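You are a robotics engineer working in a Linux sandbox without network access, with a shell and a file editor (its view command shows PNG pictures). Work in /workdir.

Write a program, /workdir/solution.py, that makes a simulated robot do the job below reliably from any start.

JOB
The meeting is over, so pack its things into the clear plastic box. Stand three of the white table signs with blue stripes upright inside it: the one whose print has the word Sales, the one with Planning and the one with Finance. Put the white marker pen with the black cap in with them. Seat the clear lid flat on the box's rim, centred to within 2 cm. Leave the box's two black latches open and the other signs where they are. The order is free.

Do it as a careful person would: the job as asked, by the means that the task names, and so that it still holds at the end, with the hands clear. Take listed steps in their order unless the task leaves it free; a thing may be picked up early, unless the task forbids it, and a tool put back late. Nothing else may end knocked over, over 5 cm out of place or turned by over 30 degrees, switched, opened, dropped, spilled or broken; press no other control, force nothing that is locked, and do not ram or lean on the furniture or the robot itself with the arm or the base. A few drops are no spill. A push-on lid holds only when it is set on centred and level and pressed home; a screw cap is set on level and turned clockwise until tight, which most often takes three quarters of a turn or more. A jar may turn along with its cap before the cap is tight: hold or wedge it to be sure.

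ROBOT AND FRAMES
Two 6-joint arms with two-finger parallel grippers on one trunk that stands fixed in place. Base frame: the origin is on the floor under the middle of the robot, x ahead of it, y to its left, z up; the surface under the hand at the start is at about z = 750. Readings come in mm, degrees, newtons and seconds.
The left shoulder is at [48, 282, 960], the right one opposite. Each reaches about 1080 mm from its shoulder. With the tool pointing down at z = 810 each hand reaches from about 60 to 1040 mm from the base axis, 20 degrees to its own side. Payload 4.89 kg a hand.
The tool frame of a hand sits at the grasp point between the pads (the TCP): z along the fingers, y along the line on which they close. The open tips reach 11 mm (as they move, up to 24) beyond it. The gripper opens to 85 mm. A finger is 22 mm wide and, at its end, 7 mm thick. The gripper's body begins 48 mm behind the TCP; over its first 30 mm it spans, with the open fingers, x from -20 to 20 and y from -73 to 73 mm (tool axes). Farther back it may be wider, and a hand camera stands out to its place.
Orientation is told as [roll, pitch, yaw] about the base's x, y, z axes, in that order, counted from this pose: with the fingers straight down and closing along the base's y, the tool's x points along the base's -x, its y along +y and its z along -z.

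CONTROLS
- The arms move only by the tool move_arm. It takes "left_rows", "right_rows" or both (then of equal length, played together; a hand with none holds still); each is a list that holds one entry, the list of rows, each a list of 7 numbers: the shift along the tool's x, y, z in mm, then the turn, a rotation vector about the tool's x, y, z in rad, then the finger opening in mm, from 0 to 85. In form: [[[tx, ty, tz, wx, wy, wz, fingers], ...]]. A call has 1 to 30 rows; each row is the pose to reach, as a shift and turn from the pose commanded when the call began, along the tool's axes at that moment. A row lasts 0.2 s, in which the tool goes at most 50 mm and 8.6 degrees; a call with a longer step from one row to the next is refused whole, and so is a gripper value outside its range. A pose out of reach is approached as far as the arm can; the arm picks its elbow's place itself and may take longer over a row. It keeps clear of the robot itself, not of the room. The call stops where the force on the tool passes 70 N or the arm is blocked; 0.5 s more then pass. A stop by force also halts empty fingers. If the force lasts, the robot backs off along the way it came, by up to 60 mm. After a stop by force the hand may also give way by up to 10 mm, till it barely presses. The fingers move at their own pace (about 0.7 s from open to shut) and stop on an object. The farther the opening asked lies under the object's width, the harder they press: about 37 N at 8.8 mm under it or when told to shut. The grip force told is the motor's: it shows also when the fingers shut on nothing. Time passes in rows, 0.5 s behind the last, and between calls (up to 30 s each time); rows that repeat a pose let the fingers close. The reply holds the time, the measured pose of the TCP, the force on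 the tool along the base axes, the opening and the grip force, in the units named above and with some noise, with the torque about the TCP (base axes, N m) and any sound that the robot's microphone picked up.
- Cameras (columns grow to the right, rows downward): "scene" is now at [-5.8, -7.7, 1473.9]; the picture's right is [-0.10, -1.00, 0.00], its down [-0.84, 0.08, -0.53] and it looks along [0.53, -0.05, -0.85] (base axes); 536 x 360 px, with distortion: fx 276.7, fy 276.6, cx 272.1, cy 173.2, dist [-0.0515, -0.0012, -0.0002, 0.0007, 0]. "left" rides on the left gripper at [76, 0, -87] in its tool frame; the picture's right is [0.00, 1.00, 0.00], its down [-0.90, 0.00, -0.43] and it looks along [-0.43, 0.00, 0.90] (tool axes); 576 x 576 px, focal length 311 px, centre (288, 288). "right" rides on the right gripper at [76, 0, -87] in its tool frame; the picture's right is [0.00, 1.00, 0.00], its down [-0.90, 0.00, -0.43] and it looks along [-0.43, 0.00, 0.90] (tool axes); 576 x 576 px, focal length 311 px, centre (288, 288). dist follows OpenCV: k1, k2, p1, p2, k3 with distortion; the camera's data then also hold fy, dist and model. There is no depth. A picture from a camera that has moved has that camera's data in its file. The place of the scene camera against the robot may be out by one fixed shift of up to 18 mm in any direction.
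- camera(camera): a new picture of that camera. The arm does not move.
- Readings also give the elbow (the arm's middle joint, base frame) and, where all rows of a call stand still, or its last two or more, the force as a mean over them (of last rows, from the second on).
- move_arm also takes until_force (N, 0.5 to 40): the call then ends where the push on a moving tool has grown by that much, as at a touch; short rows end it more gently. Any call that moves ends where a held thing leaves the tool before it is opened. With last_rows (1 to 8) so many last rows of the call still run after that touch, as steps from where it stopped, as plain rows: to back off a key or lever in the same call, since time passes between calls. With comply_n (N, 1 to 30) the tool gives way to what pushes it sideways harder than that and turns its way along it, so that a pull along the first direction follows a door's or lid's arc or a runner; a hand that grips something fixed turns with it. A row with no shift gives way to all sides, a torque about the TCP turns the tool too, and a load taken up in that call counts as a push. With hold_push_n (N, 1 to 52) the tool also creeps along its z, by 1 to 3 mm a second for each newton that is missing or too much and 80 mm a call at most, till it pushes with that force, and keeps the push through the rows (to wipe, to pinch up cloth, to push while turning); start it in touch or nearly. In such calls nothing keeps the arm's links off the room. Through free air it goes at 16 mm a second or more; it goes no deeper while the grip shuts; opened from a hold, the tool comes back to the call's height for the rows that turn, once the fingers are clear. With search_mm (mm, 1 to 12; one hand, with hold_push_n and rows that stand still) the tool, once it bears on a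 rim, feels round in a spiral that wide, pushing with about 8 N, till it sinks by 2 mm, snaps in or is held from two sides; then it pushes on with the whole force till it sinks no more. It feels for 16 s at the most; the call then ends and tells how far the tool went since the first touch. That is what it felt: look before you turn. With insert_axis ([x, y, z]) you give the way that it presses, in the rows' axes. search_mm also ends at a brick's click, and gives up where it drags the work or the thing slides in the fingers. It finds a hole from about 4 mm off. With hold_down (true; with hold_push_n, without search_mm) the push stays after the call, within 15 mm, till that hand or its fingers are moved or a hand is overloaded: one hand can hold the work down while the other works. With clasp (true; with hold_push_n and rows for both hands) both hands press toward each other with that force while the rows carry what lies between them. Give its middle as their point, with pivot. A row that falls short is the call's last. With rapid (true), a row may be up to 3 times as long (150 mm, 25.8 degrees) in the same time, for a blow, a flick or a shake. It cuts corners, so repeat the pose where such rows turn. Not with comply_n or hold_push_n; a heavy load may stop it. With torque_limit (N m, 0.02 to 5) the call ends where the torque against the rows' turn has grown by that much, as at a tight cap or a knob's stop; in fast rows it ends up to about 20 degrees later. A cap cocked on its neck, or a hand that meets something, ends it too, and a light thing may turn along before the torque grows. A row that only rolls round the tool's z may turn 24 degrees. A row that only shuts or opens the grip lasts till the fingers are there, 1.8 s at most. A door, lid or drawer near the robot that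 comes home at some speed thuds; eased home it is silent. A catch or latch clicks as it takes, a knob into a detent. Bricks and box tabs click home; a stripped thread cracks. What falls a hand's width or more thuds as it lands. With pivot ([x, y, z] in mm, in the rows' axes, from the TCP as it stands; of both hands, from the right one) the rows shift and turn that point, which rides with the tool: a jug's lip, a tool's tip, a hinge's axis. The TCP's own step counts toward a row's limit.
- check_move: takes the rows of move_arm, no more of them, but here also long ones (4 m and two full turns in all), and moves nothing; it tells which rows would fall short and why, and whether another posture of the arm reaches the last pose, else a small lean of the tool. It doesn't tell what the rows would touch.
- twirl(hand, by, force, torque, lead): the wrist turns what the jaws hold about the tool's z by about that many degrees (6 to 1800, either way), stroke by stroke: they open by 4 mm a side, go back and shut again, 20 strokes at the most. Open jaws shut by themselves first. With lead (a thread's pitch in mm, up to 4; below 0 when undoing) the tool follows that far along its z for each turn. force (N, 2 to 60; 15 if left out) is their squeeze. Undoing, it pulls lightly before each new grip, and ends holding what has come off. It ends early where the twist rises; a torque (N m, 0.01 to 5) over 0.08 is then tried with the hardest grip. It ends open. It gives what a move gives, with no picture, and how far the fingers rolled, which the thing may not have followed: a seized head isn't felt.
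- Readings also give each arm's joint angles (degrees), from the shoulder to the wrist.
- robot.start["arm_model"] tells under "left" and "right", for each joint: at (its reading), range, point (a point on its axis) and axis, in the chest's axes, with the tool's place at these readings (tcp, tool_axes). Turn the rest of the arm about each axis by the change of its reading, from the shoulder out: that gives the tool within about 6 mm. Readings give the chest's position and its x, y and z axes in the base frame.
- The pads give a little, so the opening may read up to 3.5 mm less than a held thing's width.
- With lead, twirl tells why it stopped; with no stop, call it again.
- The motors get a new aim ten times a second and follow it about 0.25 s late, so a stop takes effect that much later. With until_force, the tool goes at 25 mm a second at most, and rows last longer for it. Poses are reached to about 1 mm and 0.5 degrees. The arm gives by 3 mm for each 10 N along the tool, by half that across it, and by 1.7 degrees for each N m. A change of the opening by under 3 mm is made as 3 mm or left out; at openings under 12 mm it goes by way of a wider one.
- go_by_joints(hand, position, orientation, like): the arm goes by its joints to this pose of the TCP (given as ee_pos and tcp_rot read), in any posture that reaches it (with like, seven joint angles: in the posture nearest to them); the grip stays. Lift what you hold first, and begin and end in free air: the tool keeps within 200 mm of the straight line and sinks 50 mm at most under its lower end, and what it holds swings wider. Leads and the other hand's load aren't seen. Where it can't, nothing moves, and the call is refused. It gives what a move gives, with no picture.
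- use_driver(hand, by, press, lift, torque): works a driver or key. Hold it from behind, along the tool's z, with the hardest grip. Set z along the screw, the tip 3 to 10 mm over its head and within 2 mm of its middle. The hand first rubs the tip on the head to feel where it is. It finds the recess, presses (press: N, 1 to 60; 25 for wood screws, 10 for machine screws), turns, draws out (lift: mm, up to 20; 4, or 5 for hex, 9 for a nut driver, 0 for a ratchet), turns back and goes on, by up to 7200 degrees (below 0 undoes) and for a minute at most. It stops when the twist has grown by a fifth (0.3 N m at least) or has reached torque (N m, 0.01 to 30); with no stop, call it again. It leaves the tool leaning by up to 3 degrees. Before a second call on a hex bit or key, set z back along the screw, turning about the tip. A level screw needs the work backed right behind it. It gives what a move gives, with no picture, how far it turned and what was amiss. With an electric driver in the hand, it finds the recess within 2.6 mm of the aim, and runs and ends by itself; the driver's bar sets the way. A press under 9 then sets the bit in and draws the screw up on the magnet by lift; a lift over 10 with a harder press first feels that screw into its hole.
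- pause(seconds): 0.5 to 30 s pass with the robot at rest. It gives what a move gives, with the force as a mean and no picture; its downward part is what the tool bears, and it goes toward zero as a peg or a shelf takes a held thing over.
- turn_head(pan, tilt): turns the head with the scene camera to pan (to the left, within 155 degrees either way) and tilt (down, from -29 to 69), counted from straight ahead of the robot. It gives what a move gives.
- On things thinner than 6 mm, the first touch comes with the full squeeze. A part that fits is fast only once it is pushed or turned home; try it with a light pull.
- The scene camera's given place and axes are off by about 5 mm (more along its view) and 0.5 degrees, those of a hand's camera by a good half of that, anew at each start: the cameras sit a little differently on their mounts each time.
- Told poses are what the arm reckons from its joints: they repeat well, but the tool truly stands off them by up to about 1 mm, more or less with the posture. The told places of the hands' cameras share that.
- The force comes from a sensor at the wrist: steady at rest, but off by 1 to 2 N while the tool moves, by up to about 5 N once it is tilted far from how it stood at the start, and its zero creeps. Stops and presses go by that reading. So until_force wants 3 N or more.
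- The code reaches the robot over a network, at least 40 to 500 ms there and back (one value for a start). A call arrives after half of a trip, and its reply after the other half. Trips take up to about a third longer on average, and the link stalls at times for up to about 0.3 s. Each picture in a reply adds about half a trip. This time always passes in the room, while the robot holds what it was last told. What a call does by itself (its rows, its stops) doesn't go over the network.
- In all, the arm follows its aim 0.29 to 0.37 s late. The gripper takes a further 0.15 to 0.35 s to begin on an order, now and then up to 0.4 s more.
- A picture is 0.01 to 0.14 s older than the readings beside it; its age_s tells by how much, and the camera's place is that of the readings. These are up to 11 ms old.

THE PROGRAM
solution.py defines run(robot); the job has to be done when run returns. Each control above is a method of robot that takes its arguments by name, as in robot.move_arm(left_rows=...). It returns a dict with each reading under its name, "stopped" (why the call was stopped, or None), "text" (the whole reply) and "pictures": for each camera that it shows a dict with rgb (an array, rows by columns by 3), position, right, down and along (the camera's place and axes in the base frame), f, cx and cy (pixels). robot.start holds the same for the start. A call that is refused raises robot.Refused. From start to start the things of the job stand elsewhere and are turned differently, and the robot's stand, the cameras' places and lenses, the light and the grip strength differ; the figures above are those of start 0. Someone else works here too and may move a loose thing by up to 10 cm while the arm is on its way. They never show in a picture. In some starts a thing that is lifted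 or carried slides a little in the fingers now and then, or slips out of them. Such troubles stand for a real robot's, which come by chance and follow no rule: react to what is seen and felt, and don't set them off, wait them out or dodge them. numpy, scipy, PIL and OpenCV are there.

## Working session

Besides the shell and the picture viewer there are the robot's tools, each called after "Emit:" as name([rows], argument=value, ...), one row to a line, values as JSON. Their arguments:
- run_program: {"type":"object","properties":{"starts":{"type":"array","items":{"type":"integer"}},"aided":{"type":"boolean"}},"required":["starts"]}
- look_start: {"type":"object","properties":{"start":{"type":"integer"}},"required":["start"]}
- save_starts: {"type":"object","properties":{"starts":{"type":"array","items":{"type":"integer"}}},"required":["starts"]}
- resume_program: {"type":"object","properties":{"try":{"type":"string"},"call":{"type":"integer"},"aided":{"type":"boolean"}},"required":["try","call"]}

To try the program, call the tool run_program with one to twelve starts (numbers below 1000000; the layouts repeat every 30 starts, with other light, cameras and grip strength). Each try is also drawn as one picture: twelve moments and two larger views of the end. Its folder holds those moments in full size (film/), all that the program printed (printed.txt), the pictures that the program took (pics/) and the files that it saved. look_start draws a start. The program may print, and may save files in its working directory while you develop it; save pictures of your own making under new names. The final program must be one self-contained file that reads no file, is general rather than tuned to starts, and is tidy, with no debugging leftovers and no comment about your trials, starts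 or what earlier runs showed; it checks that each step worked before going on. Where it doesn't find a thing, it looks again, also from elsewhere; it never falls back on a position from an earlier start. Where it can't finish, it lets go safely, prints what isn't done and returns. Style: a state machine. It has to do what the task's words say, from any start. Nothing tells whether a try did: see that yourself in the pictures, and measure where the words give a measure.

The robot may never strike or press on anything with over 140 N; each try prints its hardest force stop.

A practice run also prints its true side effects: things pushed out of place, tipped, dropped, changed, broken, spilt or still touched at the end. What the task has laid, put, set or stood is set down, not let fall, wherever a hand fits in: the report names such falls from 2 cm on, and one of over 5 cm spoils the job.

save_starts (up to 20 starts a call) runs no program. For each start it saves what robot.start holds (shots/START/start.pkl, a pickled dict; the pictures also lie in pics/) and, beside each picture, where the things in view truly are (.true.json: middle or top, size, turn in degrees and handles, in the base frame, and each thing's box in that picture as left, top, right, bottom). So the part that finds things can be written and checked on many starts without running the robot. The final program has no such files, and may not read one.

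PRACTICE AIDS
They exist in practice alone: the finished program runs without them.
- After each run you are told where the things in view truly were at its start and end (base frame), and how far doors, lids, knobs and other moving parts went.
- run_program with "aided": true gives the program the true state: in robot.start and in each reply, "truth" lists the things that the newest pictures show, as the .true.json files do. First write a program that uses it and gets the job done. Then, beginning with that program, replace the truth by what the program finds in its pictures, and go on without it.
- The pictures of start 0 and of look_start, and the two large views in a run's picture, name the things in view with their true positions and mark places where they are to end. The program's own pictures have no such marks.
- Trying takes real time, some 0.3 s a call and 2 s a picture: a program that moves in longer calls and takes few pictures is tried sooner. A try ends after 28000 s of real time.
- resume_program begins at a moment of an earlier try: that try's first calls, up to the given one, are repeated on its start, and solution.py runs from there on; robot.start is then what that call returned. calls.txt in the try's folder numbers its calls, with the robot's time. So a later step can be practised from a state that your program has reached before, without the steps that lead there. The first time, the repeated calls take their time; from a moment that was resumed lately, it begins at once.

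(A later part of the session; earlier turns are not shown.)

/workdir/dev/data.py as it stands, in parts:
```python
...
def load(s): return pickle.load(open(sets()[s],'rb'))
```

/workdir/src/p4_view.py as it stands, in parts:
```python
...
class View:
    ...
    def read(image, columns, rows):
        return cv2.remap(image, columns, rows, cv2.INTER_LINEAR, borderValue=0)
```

```bash
cd /workdir; cat src/p3_plan.py
```

```text
# ---------------------------------------------------------------- planning

MARGIN = 7.0
CARRY_HEIGHT = DESK + BOX_RIM + 28
SIGN_SPACING = 64.0
LOOK_HEIGHT = DESK + 175
SIGHT = np.array([0.0, -0.26, 0.9656])
OPACITY = {"sign": 25, "pen": 0, "lid": 4, "box": 6, "screen": 40, "shelf": 40}


@dataclass
class Plan:
    """How one arm takes a thing and where it sets it down."""
    arm: Arm
    thing: Thing
    opening: float
    hover: np.ndarray
    grasp: np.ndarray
    hold: np.ndarray
    exit: list = field(default_factory=list)
    goal: np.ndarray = None


class Planner:
    """Chooses grips, places and ways that keep the arms and their loads clear of all that is known."""

    def __init__(self, arms, things):
        self.arms, self.things = arms, things

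    def gaps(self, balls, frames, things, desk=False):
        """For each frame, the least distance of the balls that ride on it from the things."""
        points = np.einsum("nij,mj->nmi", frames[:, :3, :3], balls[:, :3]) + frames[:, None, :3, 3]
        return self.point_gaps(points, balls[:, 3], things, desk)

    @staticmethod
    def point_gaps(points, radii, things, desk=False):
        flat = points.reshape(-1, 3)
        distance = flat[:, 2] - DESK if desk else np.full(len(flat), 500.0)
        for thing in things:
            distance = np.minimum(distance, thing.distance(flat))
        return (distance.reshape(points.shape[:2]) - radii).min(1)

    def clearance(self, arm, poses, opening, target=None, hold=None, crowd=False):
        """Free room at each pose, far below zero out of reach.

        The fingers may touch the target; with a hold, the target rides along with the hand.
        With crowd, the other arm counts as well.
        """
        frames = frames_of(np.atleast_2d(poses))
        others = [thing for thing in self.things if thing is not target]
        links, reached, _ = arm.links(frames)
        room = np.full(len(frames), -1000.0)
        frames, links = frames[reached], links[reached]
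        if not len(frames):
            return room
        hand = hand_balls(opening, arm.mount[:3, 3])
        gaps = [self.gaps(hand, frames, self.things if hold is None else others, desk=True),
                self.gaps(finger_balls(opening), frames, others),
                self.point_gaps(links, 56.0, others, desk=True)]
        if hold is not None:
            gaps.append(self.gaps(BALLS[target.kind], frames @ hold, others))
        if crowd:
            own = np.r_[hand[hand[:, 3] > 15], lattice([0], [-45, 0, 45], [0, -45], 30)]
            if hold is not None:
                load = BALLS[target.kind][::3]
                own = np.r_[own, np.c_[apply(hold, load[:, :3]), load[:, 3] + 10]]
            points = np.einsum("nij,mj->nmi", frames[:, :3, :3], own[:, :3]) + frames[:, None, :3, 3]
            points = np.concatenate([points, links], 1)
            radii = np.r_[own[:, 3], np.full(links.shape[1], 56.0)]
            body = self.partner(arm).body()
            between = np.linalg.norm(points[:, :, None] - body[:, :3], axis=3) - body[:, 3] - radii[:, None]
            gaps.append(between.min((1, 2)) - 25)
        room[reached] = np.minimum.reduce(gaps)
        return room

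    def partner(self, arm):
        return next(other for other in self.arms if other is not arm)

    def path_room(self, arm, waypoints, opening, target=None, hold=None, crowd=False):
        poses = np.r_[[waypoints[0]], sample_path(waypoints, 12, 4)]
        return self.clearance(arm, poses, opening, target, hold, crowd).min()

    def route(self, arm, goal, start=None, opening=None, target=None, hold=None, crowd=True):
        """Waypoints from the start to the goal, or None."""
        start = arm.aim if start is None else start
        opening = arm.opening if opening is None else opening
        ends = self.clearance(arm, [start, goal], opening, target, hold, crowd)
        if ends[1] < -2:
            return None
        wanted = min(20.0, ends[1] - 2, max(ends[0], -20) - 2)
        top = max(start[2], goal[2])
        middle = (start + goal) / 2
        ways = [[goal]]
        for height in top + np.array([0, 50, 110, 190]):
            up, over = at_height(start, height), at_height(goal, height)
            ways.append([up, over, goal])
            for back in (70, 170):
                ways.append([moved(up, x=-back), moved(over, x=-back), moved(goal, x=-back), goal])
                ways.append([moved(start, x=-back), moved(up, x=-back), over, goal])
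            for x in (480, 600):
                via = np.r_[x, arm.side * 220, height, middle[3:]]
                ways.append([up, via, over, goal])
        for way in ways:
            if self.path_room(arm, [start, *way], opening, target, hold, crowd) >= wanted:
                return way
        return None

    # ---- looks

    def looks(self, arm, points, distance, directions):
        """Cost, bearing and pose of free places for the hand's camera, looking at the points."""
        middle = points.mean(0)
        sight = arm.mount[:3, :3] @ SIGHT
        options = []
        for cost, bearing, elevation in directions:
            toward = turn("z", bearing)[:3, :3] @ turn("y", -elevation)[:3, 0]
            eye = middle + distance * toward
            rays = (eye + (points - eye) * np.linspace(0.1, 0.8, 12)[:, None, None]).reshape(-1, 3)
            cost += sum(OPACITY[thing.kind] * np.mean((thing.distance(rays) < 8).reshape(12, -1).any(0))
                        for thing in self.things)
            for yaw in np.arange(0, 360, 45) + bearing:
                frame = turn("z", yaw) @ DOWN
                axis = np.cross(frame[:3, :3] @ sight, -toward)
                angle = np.arccos(np.clip(-toward @ frame[:3, :3] @ sight, -1, 1))
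                frame[:3, :3] = Rotation.from_rotvec(
                    axis / max(np.linalg.norm(axis), 1e-9) * angle).as_matrix() @ frame[:3, :3]
                frame[:3, 3] = eye - frame[:3, :3] @ arm.mount[:3, 3]
                options.append((cost + np.degrees(angle) / 12, bearing, pose_of(frame)))
        room = self.clearance(arm, [option[2] for option in options], OPEN, crowd=True)
        found = []
        for (cost, bearing, pose), free in zip(options, room):
            if free >= 25 and pose[2] >= LOOK_HEIGHT:
                pose = arm.unwound(pose)
                travel = np.linalg.norm(pose[:3] - arm.aim[:3]) / 250 + abs(pose[5] - arm.aim[5]) / 60
                found.append((cost + travel, bearing, pose))
        return sorted(found, key=lambda option: option[0])

    # ---- grips

    @staticmethod
    def sign_grips(sign):
        """Cost, opening, tool frame and the sign's frame in the closed hand, for pinches of the top edge."""
        for along, flip, pitch, roll in itertools.product(
                (0, -30, 30, -60, 60, -80, 80), (0, 180), (0, -15, 15, -30, 30, -42, 42),
                (0, -10, 10, -18, 18, -26, 26, -33, 33)):
            edge = shift(along, 0, SIGN_TOP - 15)
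            hand = turn("z", flip) @ turn("y", pitch) @ DOWN @ shift(z=-10 if roll else 0)
            cost = abs(along) / 12 + abs(pitch) / 8 + abs(roll) / 2.2
            yield (cost, 34.0, sign.frame @ edge @ turn("x", roll) @ hand, inverse(edge @ hand))

    @staticmethod
    def pen_grips(pen):
        for along, flip, pitch, roll, opening in itertools.product(
                (0, -18, 18, -36, 36, -50, 50), (0, 180), (0, -15, 15, -30, 30, -45, 45),
                (0, -8, 8, -14, 14, -19, 19), (34.0,)):
            hand = turn("x", roll) @ turn("z", flip) @ turn("y", pitch) @ DOWN
            corners = [(x, side * (opening / 2 + 6), 0) for x in (-11, 11) for side in (-1, 1)]
            beyond = (PEN_RADIUS - 1.0 + apply(hand, corners)[:, 2].min()) / -hand[2, 2]
            local = shift(along, 0, PEN_RADIUS) @ hand @ shift(z=beyond - tip_reach(2 * PEN_RADIUS))
            cost = abs(along) / 9 + abs(pitch) / 7 + abs(roll) / 2.5
            yield cost, opening, pen.frame @ local, inverse(local)

    @staticmethod
    def lid_grips(lid):
        for side, flip, along in itertools.product((0, 90, 180, 270), (0, 180), (0, -30, 30)):
            edge = LID_HALF[0 if side % 180 else 1] - RIDGE_WIDTH / 2
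            local = (turn("z", side) @ shift(along, edge, LID_PANEL + 1 + tip_reach(RIDGE_WIDTH))
                     @ turn("z", flip) @ DOWN)
            yield abs(along) / 5 + (12 if side % 180 else 0), 50.0, lid.frame @ local, inverse(local)

    def exits(self, plan):
        """Ways to bring the gripped thing up to carrying height, straight up first."""
        level = pose_of(plan.thing.frame @ inverse(plan.hold))
        level[5] = plan.grasp[5] + wrap(level[5] - plan.grasp[5])
        rise = CARRY_HEIGHT + (85 if plan.thing.kind == "lid" else 0) - plan.thing.place[2]
        rise = max(rise, 45)
        yield [moved(level, z=25), moved(level, z=rise)]
        for distance, bearing in itertools.product((35, 70, 110), (180, 140, 220, 90, 270, 0)):
            x, y = distance * np.cos(np.radians(bearing)), distance * np.sin(np.radians(bearing))
            yield [moved(plan.grasp, x / 6, y / 6, 8), moved(plan.grasp, x / 2, y / 2, 24),
                   moved(level, x, y, 26), moved(level, x, y, rise)]

    def settings(self, arm, thing, hold, goals):
        """Cost, the goal, and the pose that sets the held thing down on it, for each way that is free."""
        options = []
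        for cost, goal in goals:
            for flip, roll in itertools.product((0, 180), range(-36, 37, 9) if thing.kind == "pen" else (0,)):
                frame = goal @ turn("z", flip)
                if roll:
                    frame = frame @ shift(z=PEN_RADIUS) @ turn("x", roll) @ shift(z=-PEN_RADIUS)
                tool = frame @ inverse(hold)
                slant = abs(np.degrees(np.arcsin(tool[2, 1])))
                if slant < 20:
                    options.append((cost + slant / 5, goal, pose_of(tool)))
        poses = np.array([option[2] for option in options])
        tops = poses + [0, 0, 1, 0, 0, 0] * np.array([[self.rise(thing, option[1])] for option in options])
        others = [other for other in self.things if other is not thing]
        room = np.minimum(self.clearance(arm, poses, 50.0 if thing.kind == "lid" else 30.0, thing, None
                                         if thing.kind == "lid" else hold),
                          self.clearance(arm, tops, 30.0, thing, hold) + (8 if thing.kind == "lid" else 0))
        if thing.kind == "lid":
            away = [other for other in others if other.kind != "box"]
            frames = frames_of(poses)
            room = np.minimum(self.gaps(hand_balls(50.0, arm.mount[:3, 3]), frames, away),
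                              self.clearance(arm, tops, 50.0, thing, hold) + 14)
            room[~arm.links(frames)[1]] = -1000
        found = [(cost + self.tightness(free), goal, pose)
                 for (cost, goal, pose), free in zip(options, room) if free >= MARGIN - 2]
        return sorted(found, key=lambda option: option[0])

    @staticmethod
    def rise(thing, goal):
        """How far over its goal a thing arrives."""
        return 110.0 if thing.kind == "lid" else CARRY_HEIGHT - goal[2, 3]

    @staticmethod
    def tightness(room):
        return 0.7 * max(0.0, 16 - room)

    def transfer(self, thing, goals, avoid=()):
        """The cheapest plan that takes the thing to one of the goals, or None."""
        grips = list(getattr(self, thing.kind + "_grips")(thing))
        poses = np.array([pose_of(grip[2]) for grip in grips])
        ranked = []
        for arm in self.arms:
            room = self.clearance(arm, poses, grips[0][1], thing)
            distance = np.linalg.norm(thing.place[:2] - arm.base[:2])
            ranked += [(grips[k][0] + self.tightness(room[k]) + distance / 150, k, arm)
                       for k in np.flatnonzero(room >= MARGIN)]
        ranked.sort(key=lambda entry: entry[0])
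        best, best_cost = None, np.inf
        for cost, k, arm in ranked[:400]:
            if cost >= best_cost:
                break
            _, opening, _, hold = grips[k]
            settings = [s for s in self.settings(arm, thing, hold, goals) if cost + s[0] < best_cost]
            if not settings:
                continue
            plan = Plan(arm, thing, opening, None, arm.unwound(poses[k]), hold)
            if not self.add_approach(plan) or not self.add_exit(plan):
                continue
            for extra, goal, pose in settings[:3]:
                if self.carry_way(arm, thing, hold, plan.exit[-1], goal, pose, crowd=False):
                    plan.goal, best, best_cost = goal, plan, cost + extra - 1.0
                    break
        return best

    def add_approach(self, plan):
        height = max(DESK + BOX_RIM + 55, plan.grasp[2] + 70) if plan.thing.kind == "sign" else plan.grasp[2] + 110
        rise = height - plan.grasp[2]
        slanted = backed(plan.grasp, rise / -frames_of(plan.grasp)[2, 2])
        for hover in (slanted, moved(plan.grasp, z=rise)):
            if self.path_room(plan.arm, [hover, plan.grasp], plan.opening, plan.thing) >= MARGIN - 1:
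                plan.hover = hover
                return True
        return False

    def add_exit(self, plan):
        width = {"sign": 5.0, "pen": 2 * PEN_RADIUS, "lid": RIDGE_WIDTH}[plan.thing.kind]
        first = self.clearance(plan.arm, plan.grasp, width, plan.thing, plan.hold)[0]
        fallback, most = None, min(first, 0) - 3
        for way in self.exits(plan):
            room = self.clearance(plan.arm, sample_path([plan.grasp, *way], 10, 4), width, plan.thing, plan.hold)
            if room.min() >= min(first - 1, 10) and room[len(room) // 2:].min() >= 10:
                plan.exit = way
                return True
            if room.min() > most and room[-1] >= MARGIN:
                fallback, most = way, room.min()
        plan.exit = fallback
        return fallback is not None

    def carry_way(self, arm, thing, hold, start, goal, setting, crowd=True):
        """Waypoints that bring the held thing over its goal, or None."""
        top = arm.unwound(moved(setting, z=self.rise(thing, goal)))
        width = {"sign": 5.0, "pen": 2 * PEN_RADIUS, "lid": RIDGE_WIDTH}[thing.kind]
        return self.route(arm, top, start, width, thing, hold, crowd)
```

```bash
cd /workdir; cat src/p4_view.py; echo ------; cat dev/aided.py; echo ------; cat dev/spy.py; echo -----; cat dev/collect.py; echo ----; cat dev/data.py; echo ----; cat dev/vis0.py; echo ---; cat /tmp/f2.py
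```

```text
# ---------------------------------------------------------------- pictures


def blurred(image, sigma):
    return cv2.GaussianBlur(image, (0, 0), sigma) if sigma > 0.3 else image


def ramp(value, low, high):
    return np.clip((value - low) / (high - low), 0, 1)


class View:
    """A picture with its camera, and maps of the cues by which things are found in it."""

    def __init__(self, picture, camera, hidden=()):
        self.camera = camera
        self.told = camera_frame(picture)
        self.frame = self.told
        self.focal = np.array([picture["f"], picture.get("fy", picture["f"])])
        self.centre = np.array([picture["cx"], picture["cy"]]) - 0.5
        self.radial = picture["dist"][:2] if "dist" in picture else (0.0, 0.0)
        red, green, blue = cv2.split(np.log(blurred(np.float32(picture["rgb"]), 0.6) + 10))
        self.grey = (red + green + blue) / 3
        self.free = np.ones(self.grey.shape, np.float32)
        for balls in hidden:
            self.hide(balls)
        clear = blue - 0.5 * red
        self.cues = {
            "line": np.tanh((blurred(clear, 0.6) - blurred(clear, 3.0)) / 0.025),
            "blue": ramp(blue - green, 0.15, 0.5) * ramp(red - green, -0.25, -0.1),
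            "pink": ramp(red - 2 * green + blue, 0.0, 0.2) * ramp(red - blue, 0.05, 0.2),
            "light": np.tanh((self.grey - blurred(self.grey, 10)) / 0.3),
            "pale": np.tanh((blue - red - blurred(blue - red, 10)) / 0.15)}
        self.maps = {}

    @property
    def eye(self):
        return self.frame[:3, 3]

    def project(self, points):
        """Columns, rows and depths of points."""
        local = (np.float32(points) - np.float32(self.eye)) @ np.float32(self.frame[:3, :3])
        depth = np.maximum(local[..., 2], 1.0)
        x, y = local[..., 0] / depth, local[..., 1] / depth
        spread = np.minimum(x * x + y * y, 2.0)
        scale = 1 + spread * (self.radial[0] + self.radial[1] * spread)
        return (np.float32(self.focal[0] * x * scale + self.centre[0]),
                np.float32(self.focal[1] * y * scale + self.centre[1]), depth)

    def hide(self, balls):
        """Blank the part of the picture that these balls cover."""
        for column, row, depth, radius in zip(*self.project(balls[:, :3]), balls[:, 3]):
            if depth > radius and max(abs(column), abs(row)) < 3000:
                slant = np.hypot(1, np.hypot(column - self.centre[0], row - self.centre[1]) / self.focal[0])
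                cv2.circle(self.free, (int(column), int(row)), int(self.focal[0] * radius / depth * slant) + 2, 0, -1)

    def map(self, cue, sigma):
        """The cue smoothed by so many pixels, zero where the picture is blanked."""
        key = cue, round(2 * sigma) / 2
        if key not in self.maps:
            self.maps[key] = blurred(self.cues[cue] * self.free, key[1])
        return self.maps[key]

    @staticmethod
    def read(image, columns, rows):
        return cv2.remap(image, columns, rows, cv2.INTER_LINEAR, borderValue=0)
------

import time,builtins
def print(*a):
    with open('log.txt','a') as f: builtins.print(*a,file=f)
def T_of(t):
    c=t['centre']; n=t['name']
    if n=='marker pen':
        a=t['yaw']+90
        return standing(c[0]+9*np.cos(np.radians(a)),c[1]+9*np.sin(np.radians(a)),a,t['foot_top_z'][0]+1)
    return standing(c[0],c[1],t['yaw'],t['foot_top_z'][0])
class Spy:
    def __init__(s,robot):
        s.r=robot; s.start=robot.start; s.Refused=robot.Refused; s.n=0; s.prev={}; s.note(robot.start,'start')
    def note(s,r,name):
        if 'truth' not in r: return
        s.truth=r['truth']
        signs=[t for t in r['truth'] if t['name']=='table sign']
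        if name=='start': cur={('sign%d'%i):t for i,t in enumerate(signs[:3])}
        else:
            cur=dict(s.cur); pairs=sorted((np.linalg.norm(np.array(t['centre'])-cur['sign%d'%i]['centre']),i,j) for i in range(3) for j,t in enumerate(signs) if not(t['centre'][1]>560 and t['centre'][0]>560 and t['centre'][2]<810))
            ui,uj=set(),set()
            for d,i,j in pairs:
                if i in ui or j in uj: continue
                ui.add(i); uj.add(j); cur['sign%d'%i]=signs[j]
        for t in r['truth']:
            if t['name'] in('marker pen','clear box lid'): cur[t['name'].split()[-1]]=t
            if t['name']=='storage box': cur['box']=dict(centre=t['top'],yaw=t['yaw'],tilt=0,name='box',foot_top_z=[750,890])
        s.cur=cur
        ch=[]
        for k,t in cur.items():
            v=(tuple(int(x) for x in t['centre']),int(t['yaw']),t['tilt'])
            if s.prev.get(k)!=v: ch.append(f'{k}={v}')
            s.prev[k]=v
        if name!='camera' or ch:
            f=lambda h:'%s %s w%.1f F%s'%(np.round(r[h+'_ee_pos']).astype(int).tolist(),np.round(r[h+'_tcp_rot']).astype(int).tolist(),r[h+'_gripper_width'],r[h+'_ft_force'])
            print('   #%d t%.0f'%(s.n,r.get('time_s',0)),name,f(name) if name in('left','right') else '',' '.join(ch),(r['stopped'] or '')[:90], r.get('sound',''))
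    def __getattr__(s,name):
        def f(**kw):
            r=getattr(s.r,name)(**kw); s.n+=1
            extra=[k for k in r if k not in s.start and 'joints allow' not in k and 'mean force' not in k and k!='taken' and 'stopped in' not in k]
            if extra: print('      EXTRA',{k:r[k] for k in extra})
            s.note(r,'left' if 'left_rows' in kw else 'right' if 'right_rows' in kw else name); return r
        return f
def run(robot):
    spy=Spy(robot); link=Link(spy); arms=[Arm(link,'left'),Arm(link,'right')]
    pc=spy.cur['pen']['centre']; dx,dy=pc[0]-558,pc[1]-530
    obj={k:Thing('sign' if 'sign' in k else k,T_of(t),k) for k,t in spy.cur.items()}
    things=list(obj.values())+[Thing('screen',standing(889+dx,75+dy,90)),Thing('shelf',standing(905+dx,-435+dy,0)),Thing('sign',standing(700+dx,700+dy,-76))]
    P=Planner(arms,things)
    def sync():
        for k,t in spy.cur.items():
            if not any(a.load is obj[k] for a in arms): obj[k].frame=T_of(t)
    def go(arm,goal):
        goal=arm.unwound(goal)
        way=P.route(arm,goal)
        if way is None: raise Setback('no route')
        arm.follow(way)
    def park(arm): go(arm,np.array([400,arm.side*560,1150,0,0,0.]))
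    box=obj['box']
    def bf():
        f=box.frame@shift(z=BOX_FLOOR)
        return f if f[1,0]-.3*f[0,0]>0 else f@turn('z',180)
    free=[-1,0,1]
    try:
      for name in ['pen','sign2','sign0','sign1','lid']:
        th=obj[name]
        for attempt in range(3):
            sync(); t0=time.process_time()
            def goals():
                if name=='pen': return [(0,bf()@shift(108,0,0)@turn('z',90))]
                if name=='lid': return [(0,box.frame@shift(z=LID_SEAT))]
                return [(0 if name!='sign2' else 3*(1+k),bf()@shift(-40,k*SIGN_SPACING,0)) for k in free]
            plan=P.transfer(th,goals())
            print(name,'plan %.1fs'%(time.process_time()-t0),plan and (plan.arm.name,plan.grasp.round(),len(plan.exit)))
            if plan is None: break
            arm=plan.arm
            park(P.partner(arm))
            arm.preshape(plan.opening); go(arm,plan.hover); link.call('camera',camera=arm.name)
            old=th.frame; sync()
            if apart(old,th.frame)>4: print('MOVED at hover'); continue
            arm.feel(plan.grasp,5); link.call('camera',camera=arm.name)
            sync()
            if apart(old,th.frame)>6: print('MOVED at grasp'); arm.follow([plan.hover]); continue
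            arm.grip(0); arm.load=th
            try:
                arm.follow(plan.exit,20,4); link.call('camera',camera=arm.name)
                sync()
                gs=goals(); gs=[min(gs,key=lambda g:apart(g[1],plan.goal))]
                for c,goal,pose in P.settings(arm,th,plan.hold,gs):
                    way=P.carry_way(arm,th,plan.hold,arm.aim,goal,pose)
                    if way: break
                else: print('NO WAY'); return
                arm.follow(way,24,5); link.call('camera',camera=arm.name); link.call('camera',camera='scene')
                t=spy.cur[name]; print('   in-hand error',(inverse(arm.frame@plan.hold)@T_of(t))[:3,3].round(),t['tilt'])
                pose=arm.unwound(pose); top=arm.aim
                if name=='lid':
                    far=np.r_[goal[:2,3]-pose[:2],0]; far/=np.linalg.norm(far); side=np.cross([0,0,1],far)
                    at=lambda f,s,z: moved(pose,*(f*far+s*side+[0,0,z]))
                    arm.follow([at(5,0,70)],10); link.call('pause',seconds=.5); print('   torque',link.last[arm.name+'_torque'])
                    arm.feel(at(5,0,18),6); link.call('pause',seconds=.5); print('   torque',link.last[arm.name+'_torque'])
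                    for w in ((5,6,18),(5,-6,18),(5,0,18),(-5,0,18),(-2,0,18)): arm.feel(at(*w),8,3)
                    link.call('pause',seconds=.5); print('   torque',link.last[arm.name+'_torque'])
                    arm.feel(at(-2,0,-6),6)
                else: arm.feel(moved(pose,z=-6),4)
                print('   set down at',(arm.pose-pose).round(1))
            except Setback as e:
                print('SETBACK',e); link.call('pause',seconds=1); link.call('camera',camera='scene'); link.call('camera',camera=arm.name); arm.load=None; arm.follow([moved(arm.aim,z=60)]); sync()
                if spy.cur[name]['tilt']>20 and name!='pen': break
                continue
            arm.grip(50. if name=='lid' else 30.); arm.load=None
            arm.follow([top],25); sync()
            if 'sign' in name: free.remove(round((inverse(bf())@goal)[1,3]/SIGN_SPACING))
            break
      for a in arms: park(a)
    except Setback as e: print('GAVE UP',e)
    link.call('camera',camera='scene')
    B=inverse(bf())
    builtins.print('END',{k:((B@T_of(t))[:3,3].round().tolist(),t['tilt']) for k,t in spy.cur.items() if k!='box'})
------

import time,builtins
def print(*a):
    with open('log.txt','a') as f: builtins.print(*a,file=f)
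def T_of(t):
    c=t['centre']; n=t['name']
    if n=='marker pen':
        a=t['yaw']+90
        return standing(c[0]+9*np.cos(np.radians(a)),c[1]+9*np.sin(np.radians(a)),a,t['foot_top_z'][0]+1)
    return standing(c[0],c[1],t['yaw'],t['foot_top_z'][0])
class Spy:
    def __init__(s,robot):
        s.r=robot; s.start=robot.start; s.Refused=robot.Refused; s.n=0; s.prev={}; s.note(robot.start,'start')
    def note(s,r,name):
        if 'truth' not in r: return
        s.truth=r['truth']
        signs=[t for t in r['truth'] if t['name']=='table sign']
        if name=='start': cur={('sign%d'%i):t for i,t in enumerate(signs[:3])}
        else:
            cur=dict(s.cur); pairs=sorted((np.linalg.norm(np.array(t['centre'])-cur['sign%d'%i]['centre']),i,j) for i in range(3) for j,t in enumerate(signs) if not(t['centre'][1]>560 and t['centre'][0]>560 and t['centre'][2]<810))
            ui,uj=set(),set()
            for d,i,j in pairs:
                if i in ui or j in uj: continue
                ui.add(i); uj.add(j); cur['sign%d'%i]=signs[j]
        for t in r['truth']:
            if t['name'] in('marker pen','clear box lid'): cur[t['name'].split()[-1]]=t
            if t['name']=='storage box': cur['box']=dict(centre=t['top'],yaw=t['yaw'],tilt=0,name='box',foot_top_z=[750,890])
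        s.cur=cur
        ch=[]
        for k,t in cur.items():
            v=(tuple(int(x) for x in t['centre']),int(t['yaw']),t['tilt'])
            if s.prev.get(k)!=v: ch.append(f'{k}={v}')
            s.prev[k]=v
        if name!='camera' or ch:
            f=lambda h:'%s %s w%.1f F%s'%(np.round(r[h+'_ee_pos']).astype(int).tolist(),np.round(r[h+'_tcp_rot']).astype(int).tolist(),r[h+'_gripper_width'],r[h+'_ft_force'])
            print('   #%d t%.0f'%(s.n,r.get('time_s',0)),name,f(name) if name in('left','right') else '',' '.join(ch),(r['stopped'] or '')[:90], r.get('sound',''))
    def __getattr__(s,name):
        def f(**kw):
            r=getattr(s.r,name)(**kw); s.n+=1
            extra=[k for k in r if k not in s.start and 'joints allow' not in k and 'mean force' not in k and k!='taken' and 'stopped in' not in k]
            if extra: print('      EXTRA',{k:r[k] for k in extra})
            s.note(r,'left' if 'left_rows' in kw else 'right' if 'right_rows' in kw else name); return r
        return f
-----
import pickle
def run(robot):
    spy=Spy(robot); link=Link(spy); arms=L,R=[Arm(link,'left'),Arm(link,'right')]
    pc=spy.cur['pen']['centre']; dx,dy=pc[0]-558,pc[1]-530
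    obj={k:Thing('sign' if 'sign' in k else k,T_of(t),k) for k,t in spy.cur.items()}
    things=list(obj.values())+[Thing('screen',standing(889+dx,75+dy,90)),Thing('shelf',standing(905+dx,-435+dy,0)),Thing('sign',standing(700+dx,700+dy,-76))]
    P=Planner(arms,things); data=[]
    def snap(cam,tag):
        p=link.call('camera',camera=cam)['pictures'][cam]
        a=L if cam=='left' else R
        data.append(dict(p,cam=cam,tag=tag,tool=a.frame,width=a.width,bodies=[L.body(),R.body()]))
    def go(arm,goal):
        way=P.route(arm,arm.unwound(goal))
        if way is None: print('no route',goal); return False
        arm.follow(way); return True
    def park(arm): go(arm,np.array([400,arm.side*560,1150,0,0,0.]))
    SURVEY={'left':[(400,300,0,0),(540,430,-10,-90),(600,200,-25,0),(540,130,-10,90)],
            'right':[(400,-400,0,0),(520,-280,-10,-90),(600,-380,-25,0),(520,-480,-10,90)]}
    for arm in arms:
        park(P.partner(arm))
        for x,y,pitch,yaw in SURVEY[arm.name]:
            if go(arm,np.array([x,y,1190.,0,pitch,yaw])): snap(arm.name,'survey')
    park(R); snap('scene','survey')
    for name,th in obj.items():
        if th.kind=='sign':
            pts=apply(th.frame,[[x,0,55] for x in(-90,0,90)]); h=heading(th.frame)
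            dirs=[(abs(o)/10+abs(e-50)/6,h+s+o,e) for s in(90,-90) for o in(0,-20,20,-40,40) for e in(42,50,58,66)]; dist=290;n=1
        else:
            pts=apply(th.frame,[[x,0,70 if name=='box' else 10] for x in(-50,0,50)]); h=heading(th.frame)
            dirs=[(abs(e-80)/6,h+b,e) for b in range(0,360,45) for e in(70,80)]; dist={'pen':300,'lid':400,'box':430}[name];n=2 if name!='pen' else 1
        prev=None
        for k in range(n):
            opts=sorted([(c+(0 if prev is None else abs(abs(wrap(p[5]-prev))-180)/20),i,p) for i,a in enumerate(arms) for c,b,p in P.looks(a,pts,dist,dirs)[:60]],key=lambda o:o[0])
            for c,i,p in opts[:5]:
                if go(arms[i],p): snap(arms[i].name,name); prev=p[5]; print(name,i,round(c,1),p.round()); break
            else: print(name,'NO LOOK')
        park(arms[i])
    pickle.dump(dict(views=data,truth={k:t.frame for k,t in obj.items()},d=(dx,dy),mounts={a.name:a.mount for a in arms}),open('data.pkl','wb'))
----
import sys,glob,pickle,time,re,numpy as np,cv2
sys.path.insert(0,'/workdir')
def code(*parts):
    g={'__name__':'sol'}
    import types
    m=types.ModuleType('sol'); sys.modules['sol']=m
    exec(compile(''.join(open('/workdir/src/'+p+'.py').read() for p in parts),'sol','exec'),m.__dict__); return m.__dict__
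def sets():
    out={}
    for f in glob.glob('/workdir/runs/*/data.pkl'):
        out[int(re.search(r'start(\d+)',f).group(1))]=f
    return dict(sorted(out.items()))
def load(s): return pickle.load(open(sets()[s],'rb'))
----
import numpy as np, cv2, json
def load(path):
    d=json.load(open(path[:-4]+'.json')); d={k:(np.array(v,float) if isinstance(v,list) else v) for k,v in d.items()}
    d['rgb']=cv2.imread(path)[:,:,::-1].copy(); return d
def project(c,P):
    q=(P-c['position'])@np.array([c['right'],c['down'],c['along']]).T
    z=np.maximum(q[...,2],1e-3); x=q[...,0]/z; y=q[...,1]/z
    if 'dist' in c:
        k1,k2,p1,p2,k3=c['dist']; r2=x*x+y*y; k=1+k1*r2+k2*r2*r2+k3*r2**3
        x,y=x*k+2*p1*x*y+p2*(r2+2*x*x), y*k+p1*(r2+2*y*y)+2*p2*x*y
    return np.stack([c['f']*x+c['cx'],c.get('fy',c['f'])*y+c['cy']],-1)
def rect(c,o,ex,ey,xr,yr,s,img=None,off=-0.5):
    X,Y=np.meshgrid(np.arange(xr[0],xr[1],1/s),np.arange(yr[0],yr[1],1/s))
    P=np.array(o)+X[...,None]*ex+Y[...,None]*ey
    uv=(project(c,P)+off).astype(np.float32)
    return cv2.remap(c['rgb'] if img is None else img,uv[...,0],uv[...,1],cv2.INTER_CUBIC)
def grid(im,xr,yr,s,step=20):
    im=np.ascontiguousarray(im)
    for x in range(int(np.ceil(xr[0]/step))*step,int(xr[1]),step):
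        u=int((x-xr[0])*s); cv2.line(im,(u,0),(u,8),(255,255,0),1); cv2.putText(im,str(x),(u-10,20),0,.35,(255,255,0),1)
    for y in range(int(np.ceil(yr[0]/step))*step,int(yr[1]),step):
        v=int((y-yr[0])*s); cv2.line(im,(0,v),(8,v),(255,255,0),1); cv2.putText(im,str(y),(10,v+4),0,.35,(255,255,0),1)
    return im
def save(n,im): cv2.imwrite(n,np.ascontiguousarray(im[:,:,::-1]))
def dirs(a): a=np.radians(a); return np.array([np.cos(a),np.sin(a),0]),np.array([-np.sin(a),np.cos(a),0])
def ray(c,u,v):
    d=c['right']*(u+.5-c['cx'])/c['f']+c['down']*(v+.5-c['cy'])/c['f']+c['along']; return c['position'],d/np.linalg.norm(d)
def tri(rs):
    A=sum(np.eye(3)-np.outer(d,d) for o,d in rs); b=sum((np.eye(3)-np.outer(d,d))@o for o,d in rs); return np.linalg.solve(A,b)
---
exec(open('/workdir/dev/data.py').read())
globals().update(code('p1_geom','p2_arm','p3_plan','p4_view'))
def mk(v,d):
    hid=[]
    if v['cam']!='scene':
        b=np.r_[hand_balls(v['width'],d['mounts'][v['cam']][:3,3])[:-2],finger_balls(v['width'])]; hid=[np.c_[apply(v['tool'],b[:,:3]),b[:,3]+2]]
    return View(v,v['cam'],hid)
acc={}
for s in sets():
    d=load(s)
    for v in d['views']:
        if v['cam']=='scene': continue
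        V=mk(v,d)
        for name,hx,hy,zs in (('lid',197,152,np.arange(-15,35,1.)),('box',194,149,np.arange(-15,165,1.))):
            if v['tag'] not in(name,'survey'): continue
            F=d['truth'][name]; ds=np.arange(-20,70,1.)
            for k in range(4):
                h,l=(hx,hy) if k%2==0 else (hy,hx)
                for t in np.linspace(-(l-70),l-70,9):
                    D,Z=np.meshgrid(ds,zs); P=apply(F@turn('z',90*k),np.stack([h-D,np.full_like(D,t),Z],-1))
                    c,r,dep=V.project(P); a=acc.setdefault((name,k%2),[0,0]); w=V.read(V.free,c,r)*(dep<650)
                    a[0]=a[0]+V.read(V.cues['line'],c,r)*w; a[1]=a[1]+w
ims=[]
for k,(a,w) in acc.items():
    m=a/w; zs0=-15
    im=cv2.resize(np.clip(128+m*200,0,255).astype(np.uint8)[::-1],None,fx=4,fy=4,interpolation=cv2.INTER_CUBIC); ims.append(cv2.copyMakeBorder(im,720-im.shape[0],0,0,6,0))
    mx=(ndimage.maximum_filter(m,(15,7))==m)&(m>0.1); mn=(ndimage.minimum_filter(m,(15,7))==m)&(m<-0.15)
    print(k,'max (inset,z,val)',[(int(j-20),int(i-15),round(float(m[i,j]),2)) for i,j in zip(*np.nonzero(mx))]); print('   min',[(int(j-20),int(i-15),round(float(m[i,j]),2)) for i,j in zip(*np.nonzero(mn))])
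    if k[0]=='lid': print(np.round(m[15+8,10:80]*10).astype(int))
cv2.imwrite('/workdir/viz/a.png',np.hstack(ims))
```

```bash
cd /workdir; cat dev/e6.py; echo -----; cat dev/e7.py; echo ----; cat dev/fake.py; cat dev/mont.py; ls runs | tr '\n' ' '; ls shots/0 shots/0/pics; df -h /workdir | tail -1
```

```text
def run(robot):
    spy=Spy(robot); link=Link(spy); L,R=[Arm(link,'left'),Arm(link,'right')]
    L.follow([np.array([400,560,1150,0,0,0.])])
    for roll,op in ((10,42),(0,42),(14,42),(7,42)):
        link.call('camera',camera='scene')
        lid=T_of(spy.cur['lid'])
        edge=LID_HALF[1]-RIDGE_WIDTH/2
        hand=turn('x',-roll)@DOWN
        local=shift(0,edge,11)@hand
        tipz=apply(local,[[0,-RIDGE_WIDTH/2-1,tip_reach(RIDGE_WIDTH)]])[0,2]
        local=local@shift(z=(tipz-LID_PANEL)/np.cos(np.radians(roll)))
        g=pose_of(lid@local); R.preshape(op)
        R.follow([moved(g,z=120),moved(g,z=20)])
        hit=R.feel(moved(g,z=-10),3,1.5)
        link.call('pause',seconds=.5)
        print('roll',roll,'touch',hit,(R.pose-g).round(1),R.force)
        R.play(np.array([moved(R.aim,z=3.2)]*2)); g=R.aim
        R.grip(0); print(' gripped',R.force,link.last['right_gripper_force'])
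        try:
            for z in (25,60,100,60,100,60):
                R.follow([moved(g,z=z)],20); link.call('camera',camera='right')
                t=spy.cur['lid']; print('  z',z,'lid rise',t['centre'][2]-758-z,'tilt',t['tilt'],R.width,link.last['right_torque'])
            R.feel(moved(g,z=-4),5)
        except Setback as e: print('SB',e)
        R.grip(op); R.follow([moved(R.aim,z=100)])
-----
def tipped(base,theta):
    return base@shift(0,SIGN_FOOT,0)@turn('x',-theta)@shift(0,-SIGN_FOOT,0)
def run(robot):
    spy=Spy(robot); link=Link(spy); L,R=[Arm(link,'left'),Arm(link,'right')]
    s=T_of(spy.cur['sign1'])
    def show(tag): link.call('pause',seconds=1); link.call('camera',camera='right'); link.call('camera',camera='scene'); t=spy.cur['sign1']; print(tag,t['centre'],t['yaw'],t['tilt'],R.force,R.width)
    hand=shift(0,0,SIGN_TOP-5)@DOWN
    if abs(heading(s))>90: s=s@turn('z',180)
    R.preshape(30); g=pose_of(s@hand); R.follow([moved(g,z=100),g]); R.grip(0)
    base=standing(470,-690,-90)
    R.follow([moved(g,z=20),moved(pose_of(base@hand),z=20),moved(pose_of(base@hand),z=1)])
    R.play(np.array([moved(pose_of(tipped(base,a)@hand),z=1) for a in range(0,43,3)]))
    R.grip(30); R.follow([backed(R.aim,60)]); show('tipped')
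    R.follow([np.array([470,-690,1000,0,0,-90.])]); show('look')
    R.follow([np.array([560,-690,950,0,0,0.])]); show('look')
    c=spy.cur['sign1']['centre']
    base=standing(c[0]-57.7-25,c[1],-90)
    for flip,theta,overlap in ((0,26,14),):
        # tool z along +y of the sign, closing along z
        hand=shift(0,-SIGN_FOOT+overlap-24.3,2)@turn('x',-90)@turn('z',flip)
        g=moved(pose_of(tipped(base,103)@hand),z=1); print('g',g)
        R.preshape(24); g=R.unwound(g); R.follow([backed(g,80)]); R.feel(g); show('at foot'); R.grip(0); show('gripped')
        ps=np.array([R.unwound(moved(pose_of(tipped(base,a)@hand),z=3)) for a in np.linspace(103,theta,27)])
        print(R.links(frames_of(ps))[1], R.links(frames_of(ps))[0][-1,:7].round())
        for part in (ps[:14],ps[14:22],ps[22:]):
            print(R.play(part,until_force=6)); show('turning')
        print(R.feel(moved(R.aim,z=-5),3,1)); show('down')
        R.grip(12); show('opened')
        R.follow([backed(R.aim,25)],4); show('backed')
        R.follow([moved(backed(R.aim,25),z=100)]); show('away')
----
import sys,pickle,json,time,numpy as np
sys.path.insert(0,'/workdir'); import solution as S
from solution import *
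def world(s):
    st=pickle.load(open(f'/workdir/shots/{s}/start.pkl','rb')); st['truth']=json.load(open(f'/workdir/shots/{s}/pics/000_scene.true.json'))['things']
    class R: start=st; Refused=Exception
    return R
for s in map(int,sys.argv[1:]):
    spy=Spy.__new__(Spy); r=world(s); spy.r=r; spy.start=r.start; spy.Refused=Exception; spy.n=0; spy.prev={}
    import io,contextlib
    with contextlib.redirect_stdout(io.StringIO()): spy.note(r.start,'start')
    link=Link(spy); arms=[Arm(link,'left'),Arm(link,'right')]
    pc=spy.cur['pen']['centre']; dx,dy=pc[0]-558,pc[1]-530
    obj={k:Thing('sign' if 'sign' in k else k,T_of(t),k) for k,t in spy.cur.items()}
    things=list(obj.values())+[Thing('screen',standing(889+dx,75+dy,90)),Thing('shelf',standing(905+dx,-435+dy,0)),Thing('sign',standing(700+dx,700+dy,-76))]
    P=Planner(arms,things); box=obj['box']
    f=box.frame@shift(z=BOX_FLOOR); bf=f if f[1,0]-.3*f[0,0]>0 else f@turn('z',180)
    free=[-1,0,1]; out=[]
    for name in ['pen','sign2','sign0','sign1','lid']:
        if name=='pen': g=[(0,bf@shift(108,0,0)@turn('z',90))]
        elif name=='lid': g=[(0,box.frame@shift(z=LID_SEAT))]
        else: g=[(0 if name!='sign2' else 3*(1+k),bf@shift(-40,k*SIGN_SPACING,0)) for k in free]
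        t0=time.time(); plan=P.transfer(obj[name],g)
        if plan is None: out.append(f'{name}:NONE({time.time()-t0:.1f})'); continue
        loc=inverse(obj[name].frame)@frames_of(plan.grasp)
        out.append(f'{name}:{plan.arm.name[0]} s{loc[0,3]:.0f} r{plan.grasp[3]:.0f} p{plan.grasp[4]:.0f} e{len(plan.exit)} c{P.clearance(plan.arm,plan.grasp,plan.opening,obj[name])[0]:.0f} ({time.time()-t0:.1f})')
        obj[name].frame=plan.goal
        if 'sign' in name: free.remove(round((inverse(bf)@plan.goal)[1,3]/SIGN_SPACING))
    print(s,' | '.join(out))
import cv2,numpy as np,sys,glob
out=sys.argv[1]; cols=int(sys.argv[2]); sc=float(sys.argv[3]); fs=sys.argv[4:]
ims=[]
for f in fs:
    i=cv2.imread(f); i=cv2.resize(i,None,fx=sc,fy=sc,interpolation=cv2.INTER_AREA if sc<1 else cv2.INTER_CUBIC)
    cv2.putText(i,f.split('/')[-1][:-4],(4,16),0,.5,(0,255,255),1); ims.append(i)
H=max(i.shape[0] for i in ims);W=max(i.shape[1] for i in ims)
ims=[cv2.copyMakeBorder(i,0,H-i.shape[0],0,W-i.shape[1],0) for i in ims]
while len(ims)%cols: ims.append(np.zeros_like(ims[0]))
cv2.imwrite(out,np.vstack([np.hstack(ims[k:k+cols]) for k in range(0,len(ims),cols)]))
002_start1 004_start0 005_start0 006_start0 007_start0 008_start0 009_start0 009_start1 009_start3 009_start4 010_start0 010_start1 010_start3 010_start4 010_start5 010_start6 011_start10 011_start11 011_start12 011_start13 011_start14 011_start15 011_start16 011_start17 011_start18 011_start7 011_start8 011_start9 012_start13 012_start17 012_start9 013_start13 014_start13 015_start0 016_start1 016_start10 016_start11 016_start12 016_start2 016_start3 016_start4 016_start5 016_start6 016_start7 016_start8 016_start9 shots/0:
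pics
start.pkl

shots/0/pics:
000_left.json
000_left.png
000_left.true.json
000_right.json
000_right.png
000_right.true.json
000_scene.json
000_scene.png
000_scene.true.json
/dev/vda        252G  2.3G   79G   3% /
```

View /workdir/start0/pics/000_scene.png

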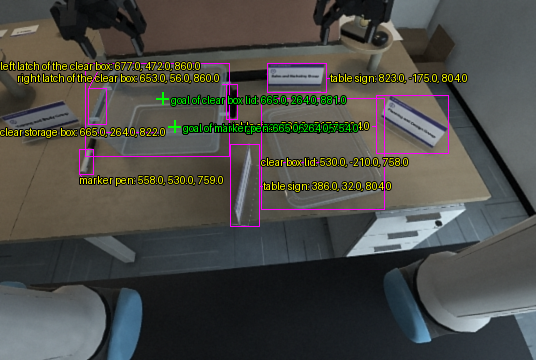

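```bash
cd /workdir; cat > /tmp/m1.py <<'E'
exec(open('/workdir/dev/data.py').read())
s=int(sys.argv[1]); d=load(s)
ims=[]
for v in d['views']:
    im=v['rgb'][:,:,::-1].copy()
    im=im[:360] if v['cam']!='scene' else cv2.copyMakeBorder(im,0,0,0,40,0)
    cv2.putText(im,v['cam']+' '+v['tag'],(4,16),0,.6,(0,255,255),1); ims.append(cv2.resize(im,None,fx=.75,fy=.75,interpolation=cv2.INTER_AREA))
while len(ims)%4: ims.append(np.zeros_like(ims[0]))
cv2.imwrite('/workdir/viz/a.png',np.vstack([np.hstack(ims[k:k+4]) for k in range(0,len(ims),4)]))
E
python /tmp/m1.py 3; ls shots | wc -l; cat dev/list.py; python dev/list.py | head -40
```

```text
30
import json,glob,sys
for s in range(30):
    T={}
    for c in ['scene','left','right']:
        for t in json.load(open(f'shots/{s}/pics/000_{c}.true.json'))['things']:
            k=(t['name'],tuple(t.get('centre',t.get('top'))))
            T[k]=t
    print('---',s)
    for k,t in sorted(T.items()):
        if 'latch' in k[0]: continue
        print('  ',k[0],k[1],t.get('size'),t.get('yaw'),t.get('tilt'),t.get('foot_top_z'))
--- 0
   clear box lid (530.0, -210.0, 758.0) [395.0, 305.0, 16.0] 8.0 0 [750.0, 766.0]
   clear storage box (665.0, 264.0, 822.0) [413.0, 295.0, 145.0] -93.0 0 [750.0, 895.0]
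   marker pen (558.0, 530.0, 759.0) [19.0, 19.0, 116.0] -90.0 90 [749.0, 770.0]
   rim of the clear storage box (665.0, 264.0, 881.0) [401.0, 311.0] -93.0 None None
   storage box (665.0, 264.0, 754.0) [311.0, 221.0] -93.0 None None
   table sign (386.0, 32.0, 804.0) [200.0, 50.0, 108.0] 167.0 0 [750.0, 857.0]
   table sign (562.0, -517.0, 804.0) [200.0, 50.0, 108.0] 40.0 0 [750.0, 857.0]
   table sign (823.0, -175.0, 804.0) [200.0, 50.0, 108.0] 85.0 0 [750.0, 857.0]
--- 1
   black marker pen cap (561.0, 480.0, 760.0) [21.0, 18.0, 46.0] -90.0 90 [749.0, 772.0]
   clear box lid (522.0, -382.0, 758.0) [395.0, 305.0, 16.0] 8.0 0 [750.0, 766.0]
   clear storage box (607.0, 217.0, 822.0) [413.0, 295.0, 145.0] 78.0 0 [750.0, 895.0]
   earbud case (795.0, -512.0, 916.0) [61.0, 53.0, 22.0] -70.0 0 [905.0, 927.0]
   earbud case lid (795.0, -512.0, 937.0) None None None None
   marker pen (508.0, 480.0, 759.0) [19.0, 19.0, 116.0] -90.0 90 [749.0, 770.0]
   power bank (846.0, -441.0, 917.0) [102.0, 49.0, 25.0] -133.0 0 [905.0, 930.0]
   rim of the clear storage box (607.0, 217.0, 881.0) [401.0, 311.0] 78.0 None None
   storage box (607.0, 217.0, 754.0) [311.0, 221.0] 78.0 None None
   table sign (303.0, 143.0, 804.0) [200.0, 50.0, 108.0] 118.0 0 [750.0, 857.0]
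   table sign (446.0, -672.0, 804.0) [200.0, 50.0, 108.0] 142.0 0 [750.0, 857.0]
   table sign (799.0, -302.0, 804.0) [200.0, 50.0, 108.0] -78.0 0 [750.0, 857.0]
--- 2
   clear box lid (514.0, -241.0, 758.0) [395.0, 305.0, 16.0] 8.0 0 [750.0, 766.0]
   clear storage box (609.0, 238.0, 822.0) [413.0, 295.0, 145.0] -89.0 0 [750.0, 895.0]
   marker pen (558.0, 480.0, 759.0) [19.0, 19.0, 116.0] -90.0 90 [749.0, 770.0]
   rim of the clear storage box (609.0, 238.0, 881.0) [401.0, 311.0] -89.0 None None
   storage box (609.0, 238.0, 754.0) [311.0, 221.0] -89.0 None None
   table sign (356.0, 124.0, 804.0) [200.0, 50.0, 108.0] -99.0 0 [750.0, 857.0]
   table sign (537.0, -593.0, 804.0) [200.0, 50.0, 108.0] 141.0 0 [750.0, 857.0]
   table sign (793.0, -499.0, 804.0) [200.0, 50.0, 108.0] -102.0 0 [750.0, 857.0]
--- 3
   black marker pen cap (511.0, 530.0, 760.0) [21.0, 18.0, 46.0] -90.0 90 [749.0, 772.0]
   clear box lid (413.0, -182.0, 758.0) [395.0, 305.0, 16.0] 8.0 0 [750.0, 766.0]
   clear storage box (594.0, 249.0, 822.0) [413.0, 295.0, 145.0] -87.0 0 [750.0, 895.0]
   marker pen (458.0, 530.0, 759.0) [19.0, 19.0, 116.0] -90.0 90 [749.0, 770.0]
   rim of the clear storage box (594.0, 249.0, 881.0) [401.0, 311.0] -87.0 None None
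   storage box (594.0, 249.0, 754.0) [311.0, 221.0] -87.0 None None
   table sign (307.0, 420.0, 804.0) [200.0, 50.0, 108.0] -94.0 0 [750.0, 857.0]
   table sign (441.0, -571.0, 804.0) [200.0, 50.0, 108.0] -26.0 0 [750.0, 857.0]Traceback (most recent call last):
  File "/workdir/dev/list.py", line 11, in <module>
    print('  ',k[0],k[1],t.get('size'),t.get('yaw'),t.get('tilt'),t.get('foot_top_z'))
    ~~~~~^^^^^^^^^^^^^^^^^^^^^^^^^^^^^^^^^^^^^^^^^^^^^^^^^^^^^^^^^^^^^^^^^^^^^^^^^^^^^
BrokenPipeError: [Errno 32] Broken pipe
```

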